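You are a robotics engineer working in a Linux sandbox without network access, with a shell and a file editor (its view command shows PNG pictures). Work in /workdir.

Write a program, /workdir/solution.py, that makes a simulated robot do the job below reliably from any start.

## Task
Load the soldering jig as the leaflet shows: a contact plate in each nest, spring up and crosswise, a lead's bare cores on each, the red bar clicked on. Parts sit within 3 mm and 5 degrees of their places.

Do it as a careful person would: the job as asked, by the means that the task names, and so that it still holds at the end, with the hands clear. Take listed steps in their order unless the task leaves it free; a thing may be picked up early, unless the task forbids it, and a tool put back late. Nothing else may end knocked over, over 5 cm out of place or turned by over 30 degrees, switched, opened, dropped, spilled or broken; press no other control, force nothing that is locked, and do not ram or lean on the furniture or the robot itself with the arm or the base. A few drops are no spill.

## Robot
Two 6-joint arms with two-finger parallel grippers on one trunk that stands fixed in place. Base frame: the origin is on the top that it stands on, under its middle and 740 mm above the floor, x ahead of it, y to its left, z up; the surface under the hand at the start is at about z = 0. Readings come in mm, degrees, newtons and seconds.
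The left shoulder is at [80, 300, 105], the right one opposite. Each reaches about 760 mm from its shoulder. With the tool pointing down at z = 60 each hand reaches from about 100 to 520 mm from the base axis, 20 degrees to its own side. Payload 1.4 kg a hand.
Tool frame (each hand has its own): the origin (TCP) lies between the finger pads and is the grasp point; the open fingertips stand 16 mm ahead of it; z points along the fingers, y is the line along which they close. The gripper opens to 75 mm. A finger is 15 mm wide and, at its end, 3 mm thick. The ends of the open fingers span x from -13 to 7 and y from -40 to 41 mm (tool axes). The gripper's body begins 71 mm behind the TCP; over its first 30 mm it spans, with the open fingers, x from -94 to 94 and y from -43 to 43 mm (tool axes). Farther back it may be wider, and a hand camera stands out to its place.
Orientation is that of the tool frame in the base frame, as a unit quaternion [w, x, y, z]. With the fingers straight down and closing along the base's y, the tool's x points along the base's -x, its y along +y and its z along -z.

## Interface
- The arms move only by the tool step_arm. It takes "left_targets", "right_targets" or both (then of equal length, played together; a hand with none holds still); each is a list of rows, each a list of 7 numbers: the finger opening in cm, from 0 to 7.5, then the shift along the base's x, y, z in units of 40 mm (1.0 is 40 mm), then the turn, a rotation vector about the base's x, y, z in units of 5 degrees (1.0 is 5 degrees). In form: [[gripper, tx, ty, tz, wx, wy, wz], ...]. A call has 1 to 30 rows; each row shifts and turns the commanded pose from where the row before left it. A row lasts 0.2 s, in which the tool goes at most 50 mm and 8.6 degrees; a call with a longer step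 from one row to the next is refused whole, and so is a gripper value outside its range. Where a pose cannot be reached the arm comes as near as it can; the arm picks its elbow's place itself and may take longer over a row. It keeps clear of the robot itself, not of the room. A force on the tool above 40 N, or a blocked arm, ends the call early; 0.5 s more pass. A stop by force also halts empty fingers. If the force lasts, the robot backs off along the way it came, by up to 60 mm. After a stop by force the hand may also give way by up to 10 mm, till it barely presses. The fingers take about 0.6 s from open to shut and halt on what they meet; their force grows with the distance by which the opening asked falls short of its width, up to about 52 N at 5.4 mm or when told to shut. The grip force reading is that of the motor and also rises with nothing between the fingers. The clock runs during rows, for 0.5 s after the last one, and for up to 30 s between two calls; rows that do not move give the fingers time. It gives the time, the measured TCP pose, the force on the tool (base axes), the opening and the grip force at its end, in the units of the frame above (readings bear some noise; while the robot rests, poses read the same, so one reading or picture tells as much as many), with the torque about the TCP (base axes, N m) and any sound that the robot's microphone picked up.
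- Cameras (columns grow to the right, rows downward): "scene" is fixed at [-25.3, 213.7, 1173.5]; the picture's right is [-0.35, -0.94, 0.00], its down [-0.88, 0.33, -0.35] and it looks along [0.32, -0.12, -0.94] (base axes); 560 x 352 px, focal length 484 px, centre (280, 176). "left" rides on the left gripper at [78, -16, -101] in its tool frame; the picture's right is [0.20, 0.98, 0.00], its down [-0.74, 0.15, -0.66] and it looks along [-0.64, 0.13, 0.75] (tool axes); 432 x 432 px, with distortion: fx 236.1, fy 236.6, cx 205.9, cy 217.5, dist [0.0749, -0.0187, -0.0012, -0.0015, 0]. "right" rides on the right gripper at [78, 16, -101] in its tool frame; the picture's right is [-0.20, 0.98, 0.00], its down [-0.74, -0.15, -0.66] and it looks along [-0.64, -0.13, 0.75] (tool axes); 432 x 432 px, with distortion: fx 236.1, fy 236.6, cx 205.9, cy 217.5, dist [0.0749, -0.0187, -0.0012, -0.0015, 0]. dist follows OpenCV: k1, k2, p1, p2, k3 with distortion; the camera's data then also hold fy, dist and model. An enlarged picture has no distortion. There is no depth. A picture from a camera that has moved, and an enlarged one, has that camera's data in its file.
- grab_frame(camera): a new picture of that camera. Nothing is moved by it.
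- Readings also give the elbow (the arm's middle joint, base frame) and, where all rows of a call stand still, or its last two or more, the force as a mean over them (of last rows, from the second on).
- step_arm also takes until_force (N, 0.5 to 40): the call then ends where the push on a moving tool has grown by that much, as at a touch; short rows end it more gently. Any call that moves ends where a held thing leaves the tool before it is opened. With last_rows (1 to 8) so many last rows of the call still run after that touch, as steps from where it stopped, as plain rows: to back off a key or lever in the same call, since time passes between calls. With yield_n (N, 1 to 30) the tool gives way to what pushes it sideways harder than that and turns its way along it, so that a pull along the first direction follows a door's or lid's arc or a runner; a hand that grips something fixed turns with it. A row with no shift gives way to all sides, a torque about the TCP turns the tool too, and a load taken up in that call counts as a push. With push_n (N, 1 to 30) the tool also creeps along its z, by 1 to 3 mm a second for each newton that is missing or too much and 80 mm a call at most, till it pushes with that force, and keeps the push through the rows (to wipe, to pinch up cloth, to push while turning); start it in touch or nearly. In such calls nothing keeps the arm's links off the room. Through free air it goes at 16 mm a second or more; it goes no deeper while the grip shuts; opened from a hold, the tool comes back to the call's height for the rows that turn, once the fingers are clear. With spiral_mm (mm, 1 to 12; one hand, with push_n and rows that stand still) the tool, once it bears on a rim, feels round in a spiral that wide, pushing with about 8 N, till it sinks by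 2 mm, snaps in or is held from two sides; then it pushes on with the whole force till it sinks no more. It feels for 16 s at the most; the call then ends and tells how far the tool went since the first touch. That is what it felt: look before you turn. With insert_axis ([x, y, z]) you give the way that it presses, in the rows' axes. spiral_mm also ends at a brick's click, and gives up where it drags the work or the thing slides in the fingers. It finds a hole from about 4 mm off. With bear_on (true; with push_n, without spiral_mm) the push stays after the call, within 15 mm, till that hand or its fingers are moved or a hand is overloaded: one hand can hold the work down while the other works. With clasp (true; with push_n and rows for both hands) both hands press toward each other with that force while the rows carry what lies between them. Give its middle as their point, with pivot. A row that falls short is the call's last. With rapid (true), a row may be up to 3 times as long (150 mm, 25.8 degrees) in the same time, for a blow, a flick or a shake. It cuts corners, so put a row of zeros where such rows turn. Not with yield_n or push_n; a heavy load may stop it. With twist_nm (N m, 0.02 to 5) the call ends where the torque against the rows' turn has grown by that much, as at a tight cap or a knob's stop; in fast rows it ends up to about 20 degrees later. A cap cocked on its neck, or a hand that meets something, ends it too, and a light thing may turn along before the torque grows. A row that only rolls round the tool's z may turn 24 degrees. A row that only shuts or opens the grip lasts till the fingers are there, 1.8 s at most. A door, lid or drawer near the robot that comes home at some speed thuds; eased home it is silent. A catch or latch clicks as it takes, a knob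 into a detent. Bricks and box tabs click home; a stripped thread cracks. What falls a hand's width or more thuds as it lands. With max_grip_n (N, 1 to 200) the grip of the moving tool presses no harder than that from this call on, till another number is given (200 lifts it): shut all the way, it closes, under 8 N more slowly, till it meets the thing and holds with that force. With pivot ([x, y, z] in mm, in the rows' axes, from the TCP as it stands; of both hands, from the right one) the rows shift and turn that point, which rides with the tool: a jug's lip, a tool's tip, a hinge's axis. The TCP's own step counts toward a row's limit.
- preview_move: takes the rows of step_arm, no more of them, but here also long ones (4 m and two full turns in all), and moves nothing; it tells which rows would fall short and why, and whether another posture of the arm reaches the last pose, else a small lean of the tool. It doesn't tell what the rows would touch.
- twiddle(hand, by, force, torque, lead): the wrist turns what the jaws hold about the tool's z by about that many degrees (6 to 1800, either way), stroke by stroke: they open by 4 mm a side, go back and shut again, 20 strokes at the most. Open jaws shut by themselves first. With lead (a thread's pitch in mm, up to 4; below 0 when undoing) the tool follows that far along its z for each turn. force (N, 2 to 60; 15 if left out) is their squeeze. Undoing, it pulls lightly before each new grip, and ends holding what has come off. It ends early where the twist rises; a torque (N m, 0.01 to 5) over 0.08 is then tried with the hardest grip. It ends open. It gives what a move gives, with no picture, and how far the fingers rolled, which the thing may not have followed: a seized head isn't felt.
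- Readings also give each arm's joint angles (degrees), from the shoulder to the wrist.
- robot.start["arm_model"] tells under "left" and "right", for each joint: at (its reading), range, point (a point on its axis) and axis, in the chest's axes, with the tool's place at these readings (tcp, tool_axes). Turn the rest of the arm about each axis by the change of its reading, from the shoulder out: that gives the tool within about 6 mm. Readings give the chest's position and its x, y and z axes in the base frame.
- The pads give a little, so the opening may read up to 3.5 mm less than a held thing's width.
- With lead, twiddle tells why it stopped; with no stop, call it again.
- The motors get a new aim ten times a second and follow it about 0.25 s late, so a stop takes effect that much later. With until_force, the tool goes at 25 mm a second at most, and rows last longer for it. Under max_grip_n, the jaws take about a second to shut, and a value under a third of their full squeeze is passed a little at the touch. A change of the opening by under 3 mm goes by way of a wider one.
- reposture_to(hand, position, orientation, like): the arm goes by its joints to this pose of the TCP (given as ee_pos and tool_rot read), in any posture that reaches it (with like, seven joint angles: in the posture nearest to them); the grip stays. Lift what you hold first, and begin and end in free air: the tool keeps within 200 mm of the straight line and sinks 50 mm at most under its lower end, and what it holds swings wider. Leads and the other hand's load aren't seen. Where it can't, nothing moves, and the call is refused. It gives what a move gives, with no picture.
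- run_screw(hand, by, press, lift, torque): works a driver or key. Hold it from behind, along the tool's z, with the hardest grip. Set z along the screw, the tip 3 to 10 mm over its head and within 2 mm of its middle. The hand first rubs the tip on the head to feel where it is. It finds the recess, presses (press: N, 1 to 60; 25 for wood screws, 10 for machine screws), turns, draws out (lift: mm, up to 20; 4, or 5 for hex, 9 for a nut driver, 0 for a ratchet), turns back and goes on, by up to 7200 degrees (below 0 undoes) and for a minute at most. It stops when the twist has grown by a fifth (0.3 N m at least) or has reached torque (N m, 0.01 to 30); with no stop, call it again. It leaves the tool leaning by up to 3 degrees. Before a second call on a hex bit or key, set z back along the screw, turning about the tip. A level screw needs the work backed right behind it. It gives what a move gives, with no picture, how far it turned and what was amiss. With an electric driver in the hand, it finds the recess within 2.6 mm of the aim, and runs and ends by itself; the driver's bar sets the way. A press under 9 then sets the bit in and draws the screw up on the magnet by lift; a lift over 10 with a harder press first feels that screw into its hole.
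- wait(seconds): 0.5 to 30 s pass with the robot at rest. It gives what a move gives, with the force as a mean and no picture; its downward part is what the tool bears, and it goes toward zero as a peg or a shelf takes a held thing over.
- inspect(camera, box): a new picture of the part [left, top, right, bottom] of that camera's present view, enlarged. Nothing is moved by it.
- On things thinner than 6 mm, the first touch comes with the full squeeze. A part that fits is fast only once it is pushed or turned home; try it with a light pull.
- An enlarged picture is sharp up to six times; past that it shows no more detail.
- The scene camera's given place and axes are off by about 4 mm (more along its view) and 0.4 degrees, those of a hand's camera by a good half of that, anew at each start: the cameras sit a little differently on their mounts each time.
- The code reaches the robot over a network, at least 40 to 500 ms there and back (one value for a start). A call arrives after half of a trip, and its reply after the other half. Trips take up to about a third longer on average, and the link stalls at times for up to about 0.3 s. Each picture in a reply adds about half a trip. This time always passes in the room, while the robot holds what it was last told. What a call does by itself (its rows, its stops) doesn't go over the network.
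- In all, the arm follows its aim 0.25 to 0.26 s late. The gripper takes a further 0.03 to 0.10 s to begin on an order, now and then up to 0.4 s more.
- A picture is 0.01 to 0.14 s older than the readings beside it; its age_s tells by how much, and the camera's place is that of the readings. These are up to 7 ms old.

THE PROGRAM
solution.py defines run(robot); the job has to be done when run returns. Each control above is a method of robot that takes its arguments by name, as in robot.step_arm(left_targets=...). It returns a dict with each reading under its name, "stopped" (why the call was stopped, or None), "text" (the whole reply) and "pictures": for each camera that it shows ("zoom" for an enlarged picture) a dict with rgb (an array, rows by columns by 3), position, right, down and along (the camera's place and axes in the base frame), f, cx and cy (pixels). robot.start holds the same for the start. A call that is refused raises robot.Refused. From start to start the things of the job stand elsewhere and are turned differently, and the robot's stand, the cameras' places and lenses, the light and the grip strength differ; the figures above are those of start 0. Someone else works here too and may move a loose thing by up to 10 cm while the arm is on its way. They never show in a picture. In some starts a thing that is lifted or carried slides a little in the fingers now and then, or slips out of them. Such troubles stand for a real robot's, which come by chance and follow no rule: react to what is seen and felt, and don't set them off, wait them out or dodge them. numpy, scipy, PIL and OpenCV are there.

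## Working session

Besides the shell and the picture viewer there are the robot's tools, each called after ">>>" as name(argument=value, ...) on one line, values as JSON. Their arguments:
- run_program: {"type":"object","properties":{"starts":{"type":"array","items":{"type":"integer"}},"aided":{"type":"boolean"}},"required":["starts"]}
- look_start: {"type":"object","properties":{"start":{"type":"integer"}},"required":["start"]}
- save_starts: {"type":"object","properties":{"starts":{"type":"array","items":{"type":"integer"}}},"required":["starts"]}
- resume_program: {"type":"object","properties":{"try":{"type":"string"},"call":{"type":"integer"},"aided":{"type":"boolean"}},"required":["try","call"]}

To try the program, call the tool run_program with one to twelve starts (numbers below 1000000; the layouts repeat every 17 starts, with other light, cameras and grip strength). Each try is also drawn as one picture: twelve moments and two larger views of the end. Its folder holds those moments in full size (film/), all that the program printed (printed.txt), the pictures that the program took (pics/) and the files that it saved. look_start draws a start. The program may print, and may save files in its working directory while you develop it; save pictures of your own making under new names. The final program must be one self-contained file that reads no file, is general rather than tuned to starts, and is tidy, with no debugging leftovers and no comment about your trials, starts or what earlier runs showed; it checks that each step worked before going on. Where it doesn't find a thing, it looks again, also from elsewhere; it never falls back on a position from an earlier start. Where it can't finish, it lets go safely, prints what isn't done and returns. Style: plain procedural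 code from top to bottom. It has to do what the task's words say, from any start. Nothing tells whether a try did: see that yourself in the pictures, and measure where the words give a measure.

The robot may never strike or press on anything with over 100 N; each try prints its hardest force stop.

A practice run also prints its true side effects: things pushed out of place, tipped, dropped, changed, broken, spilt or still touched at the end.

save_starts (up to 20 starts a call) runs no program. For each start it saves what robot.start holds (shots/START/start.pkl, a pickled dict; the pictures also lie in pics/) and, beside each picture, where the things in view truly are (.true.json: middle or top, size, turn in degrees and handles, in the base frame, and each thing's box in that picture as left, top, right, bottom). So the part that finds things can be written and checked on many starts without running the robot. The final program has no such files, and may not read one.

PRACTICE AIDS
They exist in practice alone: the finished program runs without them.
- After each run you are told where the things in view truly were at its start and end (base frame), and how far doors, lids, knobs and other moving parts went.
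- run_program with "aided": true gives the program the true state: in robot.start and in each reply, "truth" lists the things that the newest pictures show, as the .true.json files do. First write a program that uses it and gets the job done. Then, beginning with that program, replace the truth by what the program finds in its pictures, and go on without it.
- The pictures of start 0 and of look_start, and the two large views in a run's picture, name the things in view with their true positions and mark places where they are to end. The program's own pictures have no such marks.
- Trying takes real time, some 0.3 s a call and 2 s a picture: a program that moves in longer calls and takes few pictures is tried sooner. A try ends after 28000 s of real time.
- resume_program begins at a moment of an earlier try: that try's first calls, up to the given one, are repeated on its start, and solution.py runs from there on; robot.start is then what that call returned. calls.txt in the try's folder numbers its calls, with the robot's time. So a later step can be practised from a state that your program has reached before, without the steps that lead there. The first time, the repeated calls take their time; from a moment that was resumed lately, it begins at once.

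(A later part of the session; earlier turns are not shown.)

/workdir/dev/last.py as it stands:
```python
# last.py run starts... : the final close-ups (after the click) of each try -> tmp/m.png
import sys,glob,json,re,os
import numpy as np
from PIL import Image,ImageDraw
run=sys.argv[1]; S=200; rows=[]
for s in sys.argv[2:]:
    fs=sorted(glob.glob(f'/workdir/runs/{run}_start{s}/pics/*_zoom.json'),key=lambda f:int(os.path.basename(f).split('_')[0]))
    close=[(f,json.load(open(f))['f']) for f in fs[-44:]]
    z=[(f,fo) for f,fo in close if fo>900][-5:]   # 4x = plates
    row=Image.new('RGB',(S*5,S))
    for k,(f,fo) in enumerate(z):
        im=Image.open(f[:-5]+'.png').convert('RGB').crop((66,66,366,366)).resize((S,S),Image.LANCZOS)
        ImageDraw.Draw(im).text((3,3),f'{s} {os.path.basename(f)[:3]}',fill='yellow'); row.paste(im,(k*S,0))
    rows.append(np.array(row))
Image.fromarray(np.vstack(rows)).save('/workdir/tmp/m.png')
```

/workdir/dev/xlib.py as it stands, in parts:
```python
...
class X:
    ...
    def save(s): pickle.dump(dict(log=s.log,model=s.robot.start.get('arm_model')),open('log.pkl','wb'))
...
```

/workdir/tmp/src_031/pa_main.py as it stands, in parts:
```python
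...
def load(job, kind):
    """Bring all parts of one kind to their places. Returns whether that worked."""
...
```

>>> run_program(starts=[165,166,167,168,169,170,171,172,173,174,175,176], aided=false)

```text
start 165: the program ran to its end; ended at 969 s after 547 calls; force stops 0; side effects: none; picture: runs/032_start165/film.png
truly, at the start (base frame, mm): riveted contact plate middle [446.0, 155.0, 19.0], turned 104.0 degrees; riveted contact plate middle [258.0, -61.0, 7.0], turned -5.0 degrees; stripped lead middle [357.0, 604.0, 21.0], turned -82.0 degrees; riveted contact plate middle [344.0, -219.0, 7.0], turned -168.0 degrees; stripped lead middle [364.0, 557.0, 21.0], turned -82.0 degrees; riveted contact plate middle [324.0, 257.0, 19.0], turned -145.0 degrees; stripped lead middle [370.0, 510.0, 21.0], turned -82.0 degrees; riveted contact plate middle [385.0, 265.0, 19.0], turned 176.0 degrees; stripped lead middle [292.0, 426.0, 5.0], turned 87.0 degrees; clamp bar middle [204.0, -156.0, 14.0], turned -3.0 degrees; leaflet middle [641.0, 237.0, 133.0], turned -92.0 degrees; shut rosin tin middle [630.0, -260.0, 11.0], turned -65.0 degrees; lead rack middle [363.0, 557.0, 11.0], turned -82.0 degrees; plate board middle [420.0, -15.0, 9.0], turned -90.0 degrees; plate board middle [320.0, -15.0, 9.0], turned -90.0 degrees; half-used wire spool middle [660.0, -150.0, 14.0], turned 110.0 degrees
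truly, at the end (base frame, mm): riveted contact plate middle [495.0, 200.0, 29.0], turned -180.0 degrees; stripped lead middle [366.0, 250.0, 27.0], turned -90.0 degrees; riveted contact plate middle [495.0, 249.0, 29.0], turned -180.0 degrees; stripped lead middle [366.0, 350.0, 27.0], turned -90.0 degrees; stripped lead middle [366.0, 150.0, 27.0], turned -90.0 degrees; riveted contact plate middle [495.0, 351.0, 29.0], turned -180.0 degrees; stripped lead middle [366.0, 200.0, 27.0], turned -90.0 degrees; riveted contact plate middle [496.0, 299.0, 29.0], turned -180.0 degrees; stripped lead middle [366.0, 300.0, 27.0], turned -90.0 degrees; clamp bar middle [399.0, 250.0, 45.0], turned -90.0 degrees; lead rack middle [363.0, 557.0, 11.0], turned -82.0 degrees
The jig is loaded and the bar has clicked on.

start 166: the program ran to its end; ended at 1274 s after 618 calls; force stops 0; side effects: none; picture: runs/032_start166/film.png
truly, at the start (base frame, mm): riveted contact plate middle [459.0, -125.0, 12.0], turned -146.0 degrees; stripped lead middle [214.0, 652.0, 5.0], turned 55.0 degrees; stripped lead middle [320.0, 502.0, 21.0], turned -99.0 degrees; stripped lead middle [313.0, 456.0, 21.0], turned -99.0 degrees; riveted contact plate middle [223.0, -56.0, 7.0], turned 118.0 degrees; stripped lead middle [306.0, 409.0, 21.0], turned -99.0 degrees; riveted contact plate middle [511.0, -19.0, 12.0], turned -58.0 degrees; stripped lead middle [299.0, 363.0, 21.0], turned -99.0 degrees; clamp bar middle [400.0, -279.0, 14.0], turned -23.0 degrees; lead rack middle [312.0, 456.0, 11.0], turned -99.0 degrees; plate board middle [426.0, -113.0, 9.0], turned -87.0 degrees; plate board middle [320.0, -115.0, 9.0], turned -90.0 degrees; shut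 rosin tin middle [630.0, -360.0, 11.0], turned -65.0 degrees; half-used wire spool middle [660.0, -250.0, 14.0], turned 110.0 degrees; taped grommet carton middle [650.0, 650.0, 43.0], turned -94.0 degrees
truly, at the end (base frame, mm): stripped lead middle [366.0, 250.0, 27.0], turned -90.0 degrees; riveted contact plate middle [496.0, 50.0, 29.0], turned -180.0 degrees; stripped lead middle [366.0, 100.0, 27.0], turned -90.0 degrees; riveted contact plate middle [496.0, 100.0, 29.0], turned 180.0 degrees; stripped lead middle [366.0, 200.0, 27.0], turned -90.0 degrees; riveted contact plate middle [495.0, 149.0, 29.0], turned -180.0 degrees; stripped lead middle [366.0, 150.0, 27.0], turned -90.0 degrees; riveted contact plate middle [496.0, 200.0, 29.0], turned -180.0 degrees; stripped lead middle [366.0, 50.0, 27.0], turned -90.0 degrees; clamp bar middle [399.0, 150.0, 45.0], turned 90.0 degrees; lead rack middle [312.0, 456.0, 11.0], turned -99.0 degrees; plate board middle [320.0, -115.0, 9.0], turned -90.0 degrees; plate board middle [426.0, -113.0, 9.0], turned -87.0 degrees; shut rosin tin middle [630.0, -360.0, 11.0], turned -65.0 degrees
The jig is loaded and the bar has clicked on.

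start 167: the program ran to its end; ended at 1002 s after 541 calls; force stops 0; side effects: none; picture: runs/032_start167/film.png
truly, at the start (base frame, mm): stripped lead middle [409.0, 752.0, 5.0], turned -50.0 degrees; riveted contact plate middle [384.0, 162.0, 19.0], turned -69.0 degrees; stripped lead middle [414.0, 621.0, 21.0], turned -89.0 degrees; riveted contact plate middle [255.0, -100.0, 7.0], turned 94.0 degrees; stripped lead middle [415.0, 574.0, 21.0], turned -89.0 degrees; riveted contact plate middle [253.0, 141.0, 19.0], turned -139.0 degrees; stripped lead middle [416.0, 527.0, 21.0], turned -89.0 degrees; riveted contact plate middle [355.0, 62.0, 7.0], turned -176.0 degrees; stripped lead middle [313.0, 302.0, 17.0], turned 0.0 degrees; clamp bar middle [390.0, -212.0, 14.0], turned -5.0 degrees; lead rack middle [414.0, 574.0, 11.0], turned -89.0 degrees; shut rosin tin middle [630.0, -260.0, 11.0], turned -65.0 degrees; plate board middle [420.0, -15.0, 9.0], turned -90.0 degrees; plate board middle [320.0, -15.0, 9.0], turned -90.0 degrees; half-used wire spool middle [660.0, -150.0, 14.0], turned 110.0 degrees
truly, at the end (base frame, mm): riveted contact plate middle [495.0, 250.0, 29.0], turned -180.0 degrees; stripped lead middle [366.0, 150.0, 27.0], turned -90.0 degrees; stripped lead middle [366.0, 200.0, 27.0], turned -90.0 degrees; riveted contact plate middle [496.0, 351.0, 29.0], turned -180.0 degrees; stripped lead middle [366.0, 350.0, 27.0], turned -90.0 degrees; riveted contact plate middle [496.0, 200.0, 29.0], turned -178.0 degrees; stripped lead middle [366.0, 250.0, 27.0], turned -90.0 degrees; riveted contact plate middle [495.0, 301.0, 29.0], turned -180.0 degrees; stripped lead middle [366.0, 300.0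, 27.0], turned -90.0 degrees; clamp bar middle [399.0, 250.0, 45.0], turned -90.0 degrees; lead rack middle [414.0, 574.0, 11.0], turned -89.0 degrees
The jig is loaded and the bar has clicked on.

start 168: the program ran to its end; ended at 1298 s after 579 calls; force stops 0; side effects: none; picture: runs/032_start168/film.png
truly, at the start (base frame, mm): riveted contact plate middle [209.0, 15.0, 7.0], turned 121.0 degrees; stripped lead middle [319.0, 682.0, 5.0], turned -96.0 degrees; riveted contact plate middle [347.0, 155.0, 19.0], turned -155.0 degrees; stripped lead middle [342.0, 565.0, 21.0], turned -97.0 degrees; stripped lead middle [336.0, 518.0, 21.0], turned -97.0 degrees; riveted contact plate middle [362.0, -179.0, 7.0], turned -54.0 degrees; stripped lead middle [330.0, 472.0, 21.0], turned -97.0 degrees; riveted contact plate middle [318.0, 243.0, 19.0], turned -101.0 degrees; stripped lead middle [245.0, 365.0, 5.0], turned -90.0 degrees; clamp bar middle [279.0, -222.0, 14.0], turned 177.0 degrees; lead rack middle [336.0, 518.0, 11.0], turned -97.0 degrees; shut rosin tin middle [580.0, -310.0, 11.0], turned -65.0 degrees; plate board middle [360.0, -91.0, 9.0], turned -90.0 degrees; half-used wire spool middle [610.0, -200.0, 14.0], turned 110.0 degrees; plate board middle [270.0, -65.0, 9.0], turned -90.0 degrees; taped grommet carton middle [600.0, 700.0, 43.0], turned -94.0 degrees
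truly, at the end (base frame, mm): riveted contact plate middle [446.0, 200.0, 29.0], turned -180.0 degrees; stripped lead middle [316.0, 200.0, 27.0], turned -90.0 degrees; riveted contact plate middle [446.0, 151.0, 29.0], turned -180.0 degrees; stripped lead middle [316.0, 100.0, 27.0], turned -90.0 degrees; riveted contact plate middle [446.0, 299.0, 29.0], turned -180.0 degrees; stripped lead middle [316.0, 300.0, 27.0], turned -90.0 degrees; riveted contact plate middle [445.0, 249.0, 29.0], turned 180.0 degrees; stripped lead middle [316.0, 250.0, 27.0], turned -90.0 degrees; stripped lead middle [316.0, 150.0, 27.0], turned -90.0 degrees; clamp bar middle [349.0, 200.0, 45.0], turned 90.0 degrees; lead rack middle [336.0, 518.0, 11.0], turned -97.0 degrees; shut rosin tin middle [580.0, -310.0, 11.0], turned -65.0 degrees; plate board middle [360.0, -91.0, 9.0], turned -90.0 degrees; plate board middle [270.0, -65.0, 9.0], turned -90.0 degrees; taped grommet carton middle [600.0, 700.0, 43.0], turned -94.0 degrees
The jig is loaded and the bar has clicked on.

start 169: the program ran to its end; ended at 1026 s after 553 calls; force stops 0; side effects: none; picture: runs/032_start169/film.png
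truly, at the start (base frame, mm): riveted contact plate middle [297.0, -157.0, 19.0], turned -140.0 degrees; stripped lead middle [309.0, 418.0, 5.0], turned -87.0 degrees; riveted contact plate middle [218.0, -286.0, 7.0], turned -1.0 degrees; stripped lead middle [391.0, 306.0, 21.0], turned -92.0 degrees; riveted contact plate middle [286.0, -244.0, 7.0], turned 64.0 degrees; stripped lead middle [389.0, 259.0, 21.0], turned -92.0 degrees; riveted contact plate middle [199.0, -98.0, 19.0], turned 76.0 degrees; stripped lead middle [388.0, 212.0, 21.0], turned -92.0 degrees; riveted contact plate middle [427.0, -322.0, 17.0], turned 159.0 degrees; stripped lead middle [303.0, 7.0, 17.0], turned 169.0 degrees; clamp bar middle [156.0, -504.0, 14.0], turned -148.0 degrees; lead rack middle [389.0, 259.0, 11.0], turned -92.0 degrees; plate board middle [408.0, -346.0, 9.0], turned -107.0 degrees; plate board middle [270.0, -315.0, 9.0], turned -90.0 degrees; taped grommet carton middle [600.0, 450.0, 43.0], turned -94.0 degrees; leaflet middle [584.0, -95.0, 133.0], turned -91.0 degrees
truly, at the end (base frame, mm): riveted contact plate middle [446.0, 51.0, 29.0], turned 180.0 degrees; stripped lead middle [316.0, 0.0, 27.0], turned -90.0 degrees; riveted contact plate middle [446.0, -100.0, 29.0], turned -180.0 degrees; stripped lead middle [316.0, -50.0, 27.0], turned -90.0 degrees; riveted contact plate middle [446.0, -151.0, 29.0], turned 179.0 degrees; stripped lead middle [316.0, -100.0, 27.0], turned -90.0 degrees; riveted contact plate middle [446.0, -1.0, 29.0], turned -180.0 degrees; stripped lead middle [316.0, -150.0, 27.0], turned -90.0 degrees; riveted contact plate middle [446.0, -51.0, 29.0], turned 180.0 degrees; stripped lead middle [316.0, 50.0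, 27.0], turned -90.0 degrees; clamp bar middle [349.0, -50.0, 45.0], turned 90.0 degrees; plate board middle [270.0, -315.0, 9.0], turned -90.0 degrees; plate board middle [408.0, -346.0, 9.0], turned -107.0 degrees; lead rack middle [389.0, 259.0, 11.0], turned -92.0 degrees; shut rosin tin middle [580.0, -560.0, 11.0], turned -65.0 degrees; taped grommet carton middle [600.0, 450.0, 43.0], turned -94.0 degrees
The jig is loaded and the bar has clicked on.

start 170: the program ran to its end; ended at 1119 s after 531 calls; force stops 0; side effects: none; picture: runs/032_start170/film.png
truly, at the start (base frame, mm): stripped lead middle [287.0, 460.0, 5.0], turned -38.0 degrees; riveted contact plate middle [503.0, -192.0, 7.0], turned 92.0 degrees; stripped lead middle [411.0, 379.0, 21.0], turned -74.0 degrees; riveted contact plate middle [229.0, -300.0, 7.0], turned 1.0 degrees; stripped lead middle [256.0, 30.0, 17.0], turned 177.0 degrees; riveted contact plate middle [386.0, -70.0, 19.0], turned 169.0 degrees; stripped lead middle [443.0, 43.0, 17.0], turned 2.0 degrees; riveted contact plate middle [427.0, -247.0, 25.0], turned 104.0 degrees; stripped lead middle [371.0, 254.0, 20.0], turned -84.0 degrees; clamp bar middle [438.0, -452.0, 14.0], turned -36.0 degrees; lead rack middle [423.0, 334.0, 11.0], turned -74.0 degrees; plate board middle [433.0, -242.0, 9.0], turned -90.0 degrees; plate board middle [320.0, -265.0, 9.0], turned -90.0 degrees; half-used wire spool middle [660.0, -400.0, 14.0], turned 110.0 degrees; taped grommet carton middle [650.0, 500.0, 43.0], turned -94.0 degrees; shut rosin tin middle [630.0, -510.0, 11.0], turned -65.0 degrees
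truly, at the end (base frame, mm): stripped lead middle [366.0, 100.0, 27.0], turned -90.0 degrees; stripped lead middle [366.0, 50.0, 27.0], turned -90.0 degrees; stripped lead middle [366.0, 0.0, 27.0], turned -90.0 degrees; stripped lead middle [366.0, -100.0, 27.0], turned -90.0 degrees; stripped lead middle [366.0, -50.0, 27.0], turned -90.0 degrees; clamp bar middle [399.0, 0.0, 45.0], turned 90.0 degrees; lead rack middle [423.0, 334.0, 11.0], turned -74.0 degrees; plate board middle [320.0, -265.0, 9.0], turned -90.0 degrees; plate board middle [435.0, -242.0, 9.0], turned -90.0 degrees; shut rosin tin middle [630.0, -510.0, 11.0], turned -65.0 degrees; taped grommet carton middle [650.0, 500.0, 43.0], turned -94.0 degrees
The jig is loaded and the bar has clicked on.

start 171: the program ran to its end; ended at 1082 s after 587 calls; force stops 0; side effects: none; picture: runs/032_start171/film.png
truly, at the start (base frame, mm): riveted contact plate middle [352.0, 183.0, 19.0], turned -148.0 degrees; stripped lead middle [432.0, 581.0, 5.0], turned -86.0 degrees; riveted contact plate middle [363.0, 91.0, 19.0], turned 86.0 degrees; stripped lead middle [378.0, 490.0, 21.0], turned -95.0 degrees; riveted contact plate middle [319.0, 23.0, 19.0], turned 54.0 degrees; stripped lead middle [374.0, 443.0, 21.0], turned -95.0 degrees; stripped lead middle [312.0, 381.0, 21.0], turned 83.0 degrees; riveted contact plate middle [260.0, 27.0, 19.0], turned 155.0 degrees; stripped lead middle [272.0, 324.0, 8.0], turned -87.0 degrees; clamp bar middle [222.0, -201.0, 14.0], turned 180.0 degrees; lead rack middle [373.0, 443.0, 11.0], turned -95.0 degrees; plate board middle [420.0, -115.0, 9.0], turned -90.0 degrees; shut rosin tin middle [630.0, -360.0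, 11.0], turned -65.0 degrees; half-used wire spool middle [660.0, -250.0, 14.0], turned 110.0 degrees; taped grommet carton middle [650.0, 650.0, 43.0], turned -94.0 degrees; leaflet middle [636.0, 87.0, 133.0], turned -91.0 degrees
truly, at the end (base frame, mm): stripped lead middle [366.0, 250.0, 27.0], turned -90.0 degrees; stripped lead middle [366.0, 50.0, 27.0], turned -90.0 degrees; stripped lead middle [366.0, 100.0, 27.0], turned -90.0 degrees; stripped lead middle [366.0, 200.0, 27.0], turned -90.0 degrees; stripped lead middle [366.0, 150.0, 27.0], turned -90.0 degrees; clamp bar middle [399.0, 150.0, 45.0], turned -90.0 degrees; lead rack middle [372.0, 443.0, 11.0], turned -96.0 degrees; plate board middle [320.0, -115.0, 9.0], turned -90.0 degrees
The jig is loaded and the bar has clicked on.

start 172: the program ran to its end; ended at 1140 s after 605 calls; force stops 0; side effects: none; picture: runs/032_start172/film.png
truly, at the start (base frame, mm): riveted contact plate middle [390.0, -122.0, 7.0], turned 15.0 degrees; stripped lead middle [256.0, 501.0, 5.0], turned 112.0 degrees; riveted contact plate middle [196.0, 73.0, 19.0], turned -62.0 degrees; stripped lead middle [366.0, 453.0, 21.0], turned -76.0 degrees; riveted contact plate middle [348.0, -22.0, 19.0], turned 87.0 degrees; stripped lead middle [377.0, 408.0, 21.0], turned -76.0 degrees; riveted contact plate middle [406.0, -69.0, 19.0], turned -79.0 degrees; stripped lead middle [389.0, 362.0, 21.0], turned -76.0 degrees; riveted contact plate middle [394.0, -398.0, 7.0], turned 28.0 degrees; stripped lead middle [382.0, 275.0, 5.0], turned -91.0 degrees; clamp bar middle [373.0, -348.0, 14.0], turned 0.0 degrees; plate board middle [370.0, -215.0, 9.0], turned -90.0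 degrees; lead rack middle [377.0, 407.0, 11.0], turned -76.0 degrees; plate board middle [270.0, -215.0, 9.0], turned -90.0 degrees; half-used wire spool middle [610.0, -350.0, 14.0], turned 110.0 degrees; shut rosin tin middle [580.0, -460.0, 11.0], turned -65.0 degrees
truly, at the end (base frame, mm): stripped lead middle [316.0, -50.0, 27.0], turned -90.0 degrees; stripped lead middle [316.0, 100.0, 27.0], turned -90.0 degrees; stripped lead middle [316.0, 0.0, 27.0], turned -90.0 degrees; stripped lead middle [316.0, 50.0, 27.0], turned -90.0 degrees; stripped lead middle [316.0, 150.0, 27.0], turned -90.0 degrees; clamp bar middle [349.0, 50.0, 45.0], turned 90.0 degrees; lead rack middle [377.0, 407.0, 11.0], turned -76.0 degrees; plate board middle [270.0, -215.0, 9.0], turned -90.0 degrees; plate board middle [370.0, -215.0, 9.0], turned -90.0 degrees; shut rosin tin middle [580.0, -460.0, 11.0], turned -65.0 degrees; taped grommet carton middle [600.0, 550.0, 43.0], turned -94.0 degrees; half-used wire spool middle [610.0, -350.0, 14.0], turned 110.0 degrees
The jig is loaded and the bar has clicked on.

start 173: the program ran to its end; ended at 1047 s after 528 calls; force stops 0; side effects: none; picture: runs/032_start173/film.png
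truly, at the start (base frame, mm): riveted contact plate middle [487.0, 53.0, 7.0], turned -161.0 degrees; stripped lead middle [341.0, 627.0, 21.0], turned -90.0 degrees; stripped lead middle [341.0, 701.0, 5.0], turned 92.0 degrees; riveted contact plate middle [280.0, -87.0, 7.0], turned 145.0 degrees; stripped lead middle [341.0, 533.0, 21.0], turned -90.0 degrees; riveted contact plate middle [393.0, 200.0, 19.0], turned -17.0 degrees; stripped lead middle [341.0, 486.0, 21.0], turned -90.0 degrees; riveted contact plate middle [355.0, 270.0, 19.0], turned -139.0 degrees; stripped lead middle [340.0, 439.0, 21.0], turned -90.0 degrees; clamp bar middle [278.0, -197.0, 14.0], turned 21.0 degrees; lead rack middle [340.0, 533.0, 11.0], turned -90.0 degrees; shut rosin tin middle [630.0, -260.0, 11.0], turned -65.0 degrees; plate board middle [388.0, -27.0, 9.0], turned -93.0 degrees; plate board middle [320.0, -15.0, 9.0], turned -90.0 degrees; half-used wire spool middle [660.0, -150.0, 14.0], turned 110.0 degrees
truly, at the end (base frame, mm): stripped lead middle [366.0, 150.0, 27.0], turned -90.0 degrees; riveted contact plate middle [495.0, 350.0, 29.0], turned -179.0 degrees; stripped lead middle [366.0, 300.0, 27.0], turned -90.0 degrees; stripped lead middle [366.0, 200.0, 27.0], turned -90.0 degrees; stripped lead middle [366.0, 250.0, 27.0], turned -90.0 degrees; riveted contact plate middle [495.0, 301.0, 29.0], turned -180.0 degrees; stripped lead middle [366.0, 350.0, 27.0], turned -90.0 degrees; clamp bar middle [399.0, 250.0, 45.0], turned -90.0 degrees; lead rack middle [340.0, 533.0, 11.0], turned -90.0 degrees
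The jig is loaded and the bar has clicked on.

start 174: the program ran to its end; ended at 1319 s after 567 calls; force stops 0; side effects: none; picture: runs/032_start174/film.png
truly, at the start (base frame, mm): riveted contact plate middle [380.0, 151.0, 19.0], turned 115.0 degrees; stripped lead middle [310.0, 660.0, 21.0], turned -88.0 degrees; riveted contact plate middle [408.0, -105.0, 14.0], turned -2.0 degrees; stripped lead middle [311.0, 613.0, 21.0], turned -88.0 degrees; stripped lead middle [260.0, 725.0, 5.0], turned 83.0 degrees; riveted contact plate middle [349.0, 269.0, 19.0], turned -71.0 degrees; stripped lead middle [314.0, 519.0, 21.0], turned -88.0 degrees; riveted contact plate middle [479.0, -52.0, 7.0], turned 102.0 degrees; stripped lead middle [316.0, 472.0, 21.0], turned -88.0 degrees; clamp bar middle [373.0, -221.0, 14.0], turned -32.0 degrees; leaflet middle [638.0, 260.0, 133.0], turned -92.0 degrees; shut rosin tin middle [630.0, -260.0, 11.0], turned -65.0 degrees; lead rack middle [312.0, 566.0, 11.0], turned -88.0 degrees; plate board middle [423.0, -9.0, 9.0], turned -92.0 degrees; plate board middle [320.0, -15.0, 9.0], turned -90.0 degrees; half-used wire spool middle [660.0, -150.0, 14.0], turned 110.0 degrees
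truly, at the end (base frame, mm): riveted contact plate middle [496.0, 200.0, 29.0], turned -180.0 degrees; stripped lead middle [366.0, 350.0, 27.0], turned -90.0 degrees; stripped lead middle [366.0, 200.0, 27.0], turned -90.0 degrees; stripped lead middle [366.0, 300.0, 27.0], turned -90.0 degrees; riveted contact plate middle [496.0, 300.0, 29.0], turned 180.0 degrees; stripped lead middle [366.0, 250.0, 27.0], turned -90.0 degrees; stripped lead middle [366.0, 150.0, 27.0], turned -90.0 degrees; clamp bar middle [399.0, 250.0, 45.0], turned -90.0 degrees; lead rack middle [312.0, 566.0, 11.0], turned -88.0 degrees
The jig is loaded and the bar has clicked on.

start 175: the program ran to its end; ended at 1030 s after 530 calls; force stops 0; side effects: none; picture: runs/032_start175/film.png
truly, at the start (base frame, mm): riveted contact plate middle [241.0, 52.0, 7.0], turned -120.0 degrees; stripped lead middle [272.0, 741.0, 5.0], turned 105.0 degrees; riveted contact plate middle [372.0, -11.0, 7.0], turned 47.0 degrees; stripped lead middle [367.0, 619.0, 21.0], turned -97.0 degrees; riveted contact plate middle [470.0, 127.0, 19.0], turned 1.0 degrees; stripped lead middle [246.0, 296.0, 17.0], turned 169.0 degrees; riveted contact plate middle [453.0, 204.0, 19.0], turned 139.0 degrees; stripped lead middle [355.0, 525.0, 21.0], turned -97.0 degrees; riveted contact plate middle [421.0, 47.0, 7.0], turned -81.0 degrees; stripped lead middle [349.0, 479.0, 21.0], turned -97.0 degrees; clamp bar middle [225.0, -164.0, 14.0], turned -11.0 degrees; leaflet middle [635.0, 264.0, 133.0], turned -89.0 degrees; shut rosin tin middle [630.0, -260.0, 11.0], turned -65.0 degrees; plate board middle [428.0, -40.0, 9.0], turned -85.0 degrees; lead rack middle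 [360.0, 572.0, 11.0], turned -97.0 degrees; plate board middle [320.0, -15.0, 9.0], turned -90.0 degrees
truly, at the end (base frame, mm): stripped lead middle [366.0, 350.0, 27.0], turned -90.0 degrees; riveted contact plate middle [495.0, 299.0, 29.0], turned -180.0 degrees; stripped lead middle [366.0, 150.0, 27.0], turned -90.0 degrees; riveted contact plate middle [496.0, 149.0, 29.0], turned 180.0 degrees; stripped lead middle [366.0, 300.0, 27.0], turned -90.0 degrees; riveted contact plate middle [496.0, 199.0, 29.0], turned -180.0 degrees; stripped lead middle [366.0, 250.0, 27.0], turned -90.0 degrees; riveted contact plate middle [496.0, 251.0, 29.0], turned -180.0 degrees; stripped lead middle [366.0, 200.0, 27.0], turned -90.0 degrees; clamp bar middle [399.0, 250.0, 45.0], turned -90.0 degrees; lead rack middle [360.0, 572.0, 11.0], turned -97.0 degrees
The jig is loaded and the bar has clicked on.

start 176: the program ran to its end; ended at 1466 s after 686 calls; force stops 0; side effects: none; picture: runs/032_start176/film.png
truly, at the start (base frame, mm): riveted contact plate middle [402.0, -273.0, 7.0], turned -79.0 degrees; stripped lead middle [230.0, 394.0, 5.0], turned -57.0 degrees; riveted contact plate middle [328.0, -313.0, 5.0], turned 12.0 degrees; stripped lead middle [222.0, 73.0, 5.0], turned 91.0 degrees; riveted contact plate middle [191.0, -444.0, 12.0], turned 113.0 degrees; stripped lead middle [239.0, 212.0, 21.0], turned -94.0 degrees; riveted contact plate middle [288.0, -457.0, 7.0], turned -26.0 degrees; stripped lead middle [236.0, 166.0, 21.0], turned -94.0 degrees; riveted contact plate middle [292.0, -121.0, 19.0], turned 104.0 degrees; stripped lead middle [395.0, -63.0, 17.0], turned -3.0 degrees; clamp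 bar middle [321.0, -545.0, 14.0], turned 5.0 degrees; plate board middle [194.0, -384.0, 9.0], turned -92.0 degrees; lead rack middle [238.0, 212.0, 11.0], turned -94.0 degrees; taped grommet carton middle [600.0, 400.0, 43.0], turned -94.0 degrees; plate board middle [380.0, -375.0, 9.0], turned -86.0 degrees; shut rosin tin middle [580.0, -610.0, 11.0], turned -65.0 degrees
truly, at the end (base frame, mm): riveted contact plate middle [446.0, -149.0, 29.0], turned 180.0 degrees; stripped lead middle [316.0, 0.0, 27.0], turned -90.0 degrees; riveted contact plate middle [446.0, -50.0, 29.0], turned 179.0 degrees; stripped lead middle [316.0, -150.0, 27.0], turned -90.0 degrees; riveted contact plate middle [446.0, -101.0, 29.0], turned 180.0 degrees; stripped lead middle [316.0, -50.0, 27.0], turned -90.0 degrees; riveted contact plate middle [446.0, -200.0, 29.0], turned 180.0 degrees; stripped lead middle [316.0, -100.0, 27.0], turned -90.0 degrees; riveted contact plate middle [446.0, 0.0, 29.0], turned 180.0 degrees; stripped lead middle [316.0, -200.0, 27.0], turned -90.0 degrees; clamp bar middle [349.0, -100.0, 45.0], turned 90.0 degrees; plate board middle [194.0, -384.0, 9.0], turned -92.0 degrees; plate board middle [380.0, -375.0, 9.0], turned -86.0 degrees; lead rack middle [238.0, 213.0, 11.0], turned -94.0 degrees; taped grommet carton middle [600.0, 400.0, 43.0], turned -94.0 degrees; shut rosin tin middle [580.0, -610.0, 11.0], turned -65.0 degrees
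The jig is loaded and the bar has clicked on.
```

```bash
cd /workdir; python3 dev/last.py 032 165 166 167 168 170 && cp tmp/m.png tmp/m_032a.png && python3 dev/last.py 032 171 172 173 174 175 && cp tmp/m.png tmp/m_032b.png
```

```text
(no output)
```

View /workdir/tmp/m_032a.png

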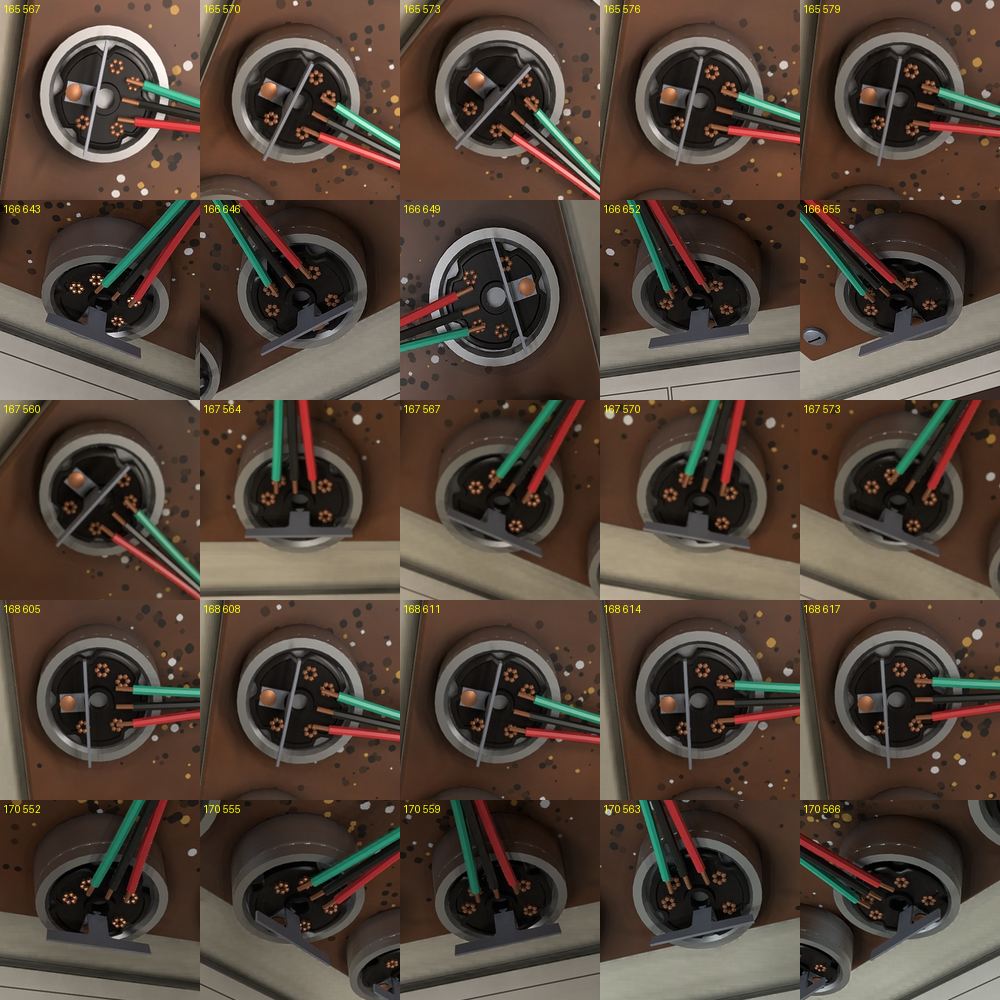

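View /workdir/tmp/m_032b.png

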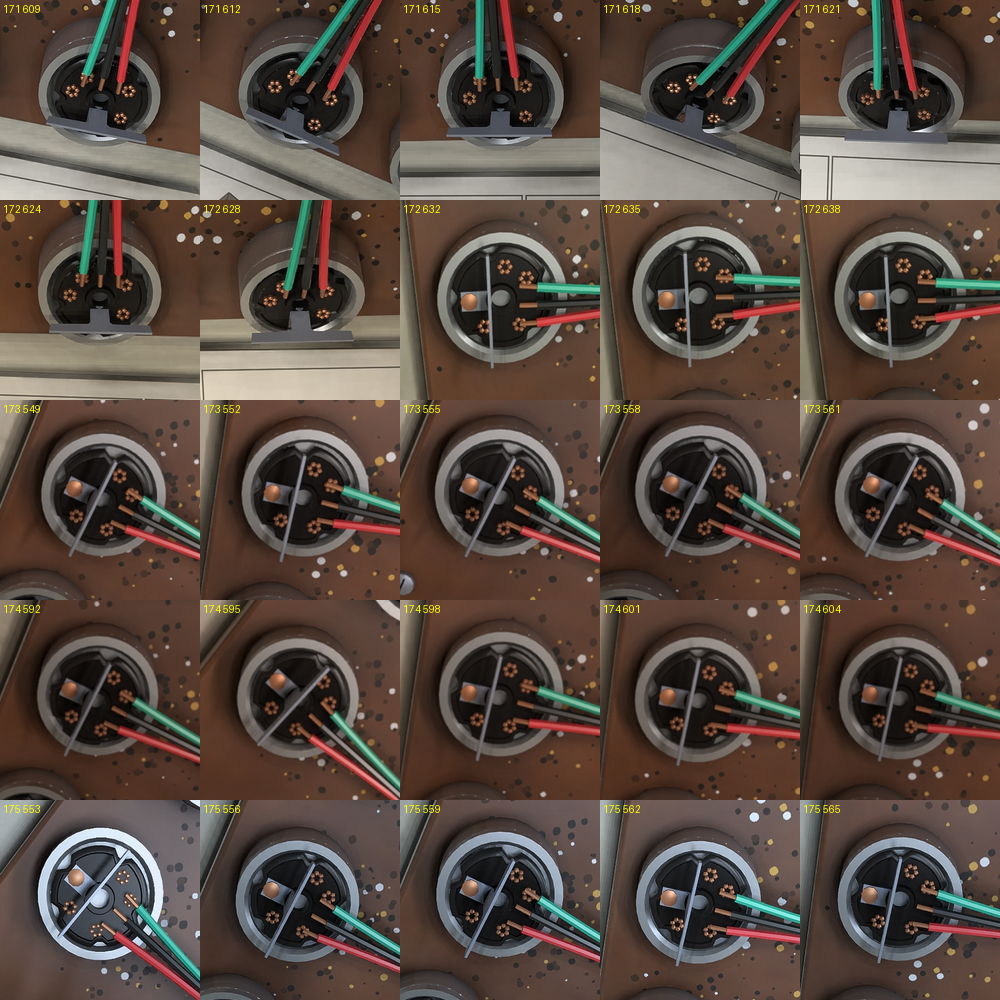

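```bash
cd /workdir && python3 - <<'E'
import glob,os,json
import numpy as np
from PIL import Image,ImageDraw
runs=sorted(glob.glob('runs/03[12]_start*'))
print(Image.open(sorted(glob.glob(runs[0]+'/film/*.png'))[-1]).size)
W,H=260,190
sheet=Image.new('RGB',(W*6,H*4))
for k,r in enumerate(runs):
    im=Image.open(sorted(glob.glob(r+'/film/*.png'))[-1]).convert('RGB'); w,h=im.size
    im=im.crop((int(.24*w),int(.24*h),int(.76*w),int(.80*h))).resize((W,H),Image.LANCZOS)
    ImageDraw.Draw(im).text((3,3),r[-3:],fill='red'); sheet.paste(im,(k%6*W,k//6*H))
sheet.save('tmp/m.png')
for r in runs:
    fs=sorted(glob.glob(r+'/pics/*_zoom.json'),key=lambda f:int(os.path.basename(f).split('_')[0]))
    z=[round(json.load(open(f))['f']/236) for f in fs]
    s=''.join(map(str,z))
    import re
    wide=[len(m) for m in re.findall('1{20,}',s)]
    print(r[-3:],len(z),'long runs of wide pictures',wide, 'other text:',[l.strip()[:80] for l in open(r+'/calls.txt') if len(l.split())>4][:3])
E
```

```text
(640, 400)
153 264 long runs of wide pictures [54] other text: []
154 267 long runs of wide pictures [50] other text: []
155 287 long runs of wide pictures [55] other text: []
156 276 long runs of wide pictures [56] other text: []
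157 293 long runs of wide pictures [56] other text: []
158 262 long runs of wide pictures [56] other text: []
159 303 long runs of wide pictures [52, 29] other text: []
160 285 long runs of wide pictures [56, 28] other text: []
161 263 long runs of wide pictures [56] other text: []
162 272 long runs of wide pictures [56] other text: []
163 260 long runs of wide pictures [54] other text: []
164 259 long runs of wide pictures [56] other text: []
165 266 long runs of wide pictures [56] other text: []
166 299 long runs of wide pictures [56] other text: []
167 261 long runs of wide pictures [56] other text: []
168 272 long runs of wide pictures [55] other text: []
169 264 long runs of wide pictures [54] other text: []
170 257 long runs of wide pictures [54] other text: []
171 281 long runs of wide pictures [50, 28] other text: []
172 289 long runs of wide pictures [55] other text: []
173 255 long runs of wide pictures [56] other text: []
174 276 long runs of wide pictures [56] other text: []
175 260 long runs of wide pictures [56] other text: []
176 325 long runs of wide pictures [52] other text: []
```

View /workdir/tmp/m.png

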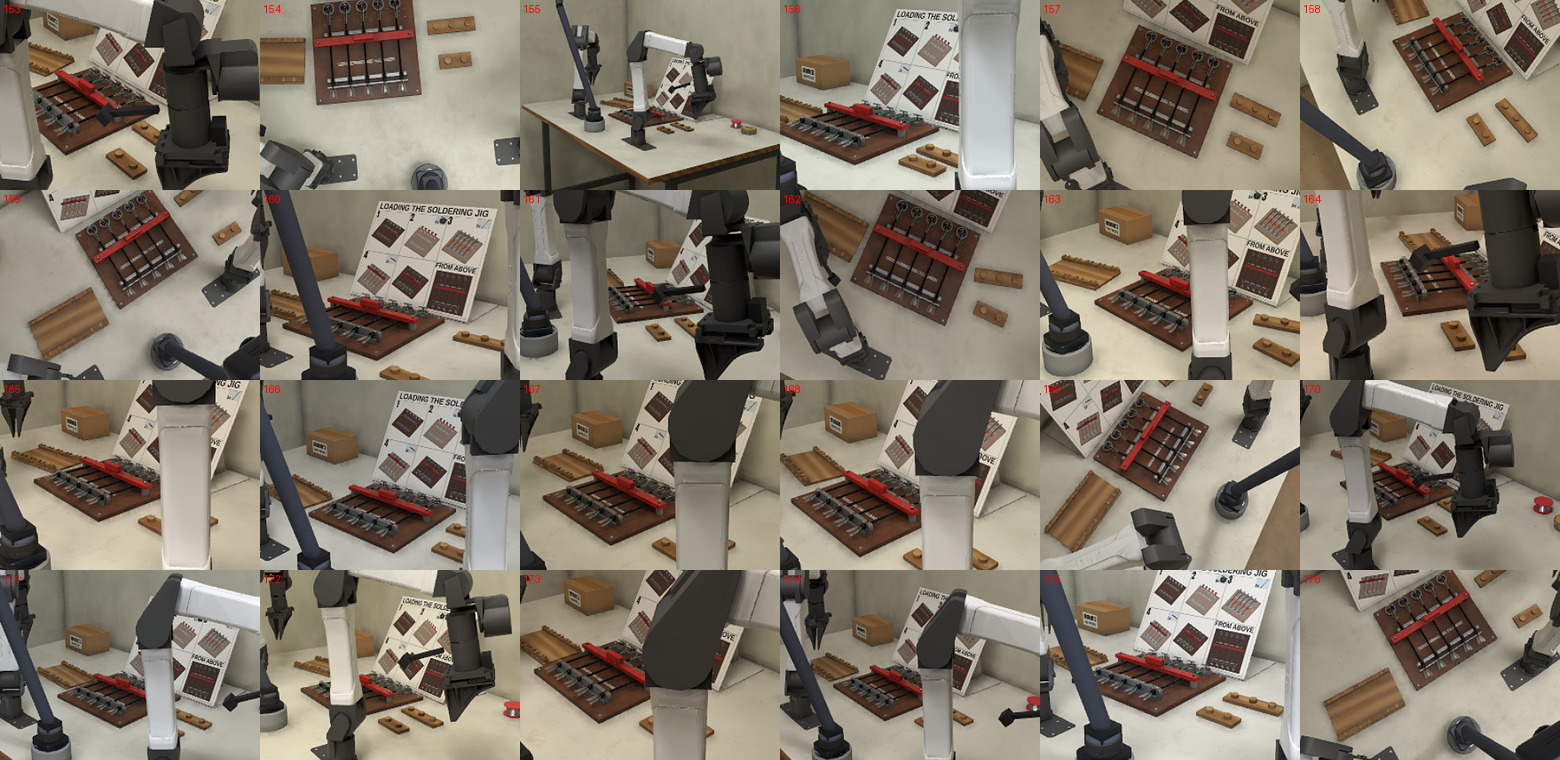

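```bash
cd /workdir && python3 - <<'E'
import glob
from PIL import Image
s=Image.new('RGB',(1280,400))
for k,r in enumerate(('154','164')):
    s.paste(Image.open(sorted(glob.glob(f'runs/031_start{r}/film/*.png'))[-1]).convert('RGB'),(640*k,0))
s.save('tmp/m.png')
E
cmp solution.py runs/032_start176/solution.py && cmp solution.py runs/031_start153/solution.py && echo "solution.py is the tested file"; grep -nE "^(import|from) |open\(|pickle|print\(" solution.py
```

```text
solution.py is the tested file
7:import contextlib
8:import itertools
9:import re
10:from types import SimpleNamespace
12:import cv2
13:import numpy as np
14:from scipy import fft
15:from scipy.linalg import block_diag
16:from scipy.ndimage import gaussian_filter1d
17:from scipy.spatial import KDTree
18:from scipy.spatial.transform import Rotation
1940:    print(f"Not done: {undone}." if undone else "The jig is loaded and the bar has clicked on.")
```

View /workdir/tmp/m.png

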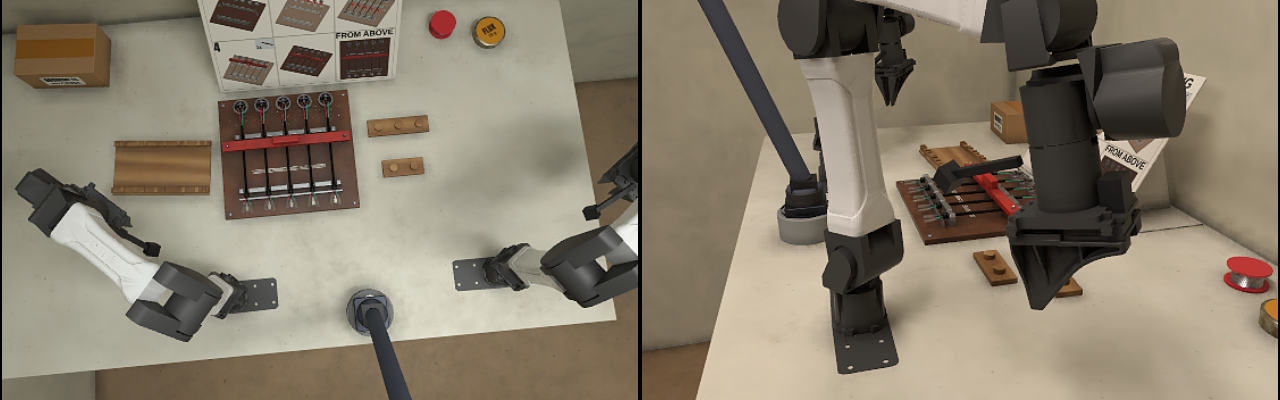

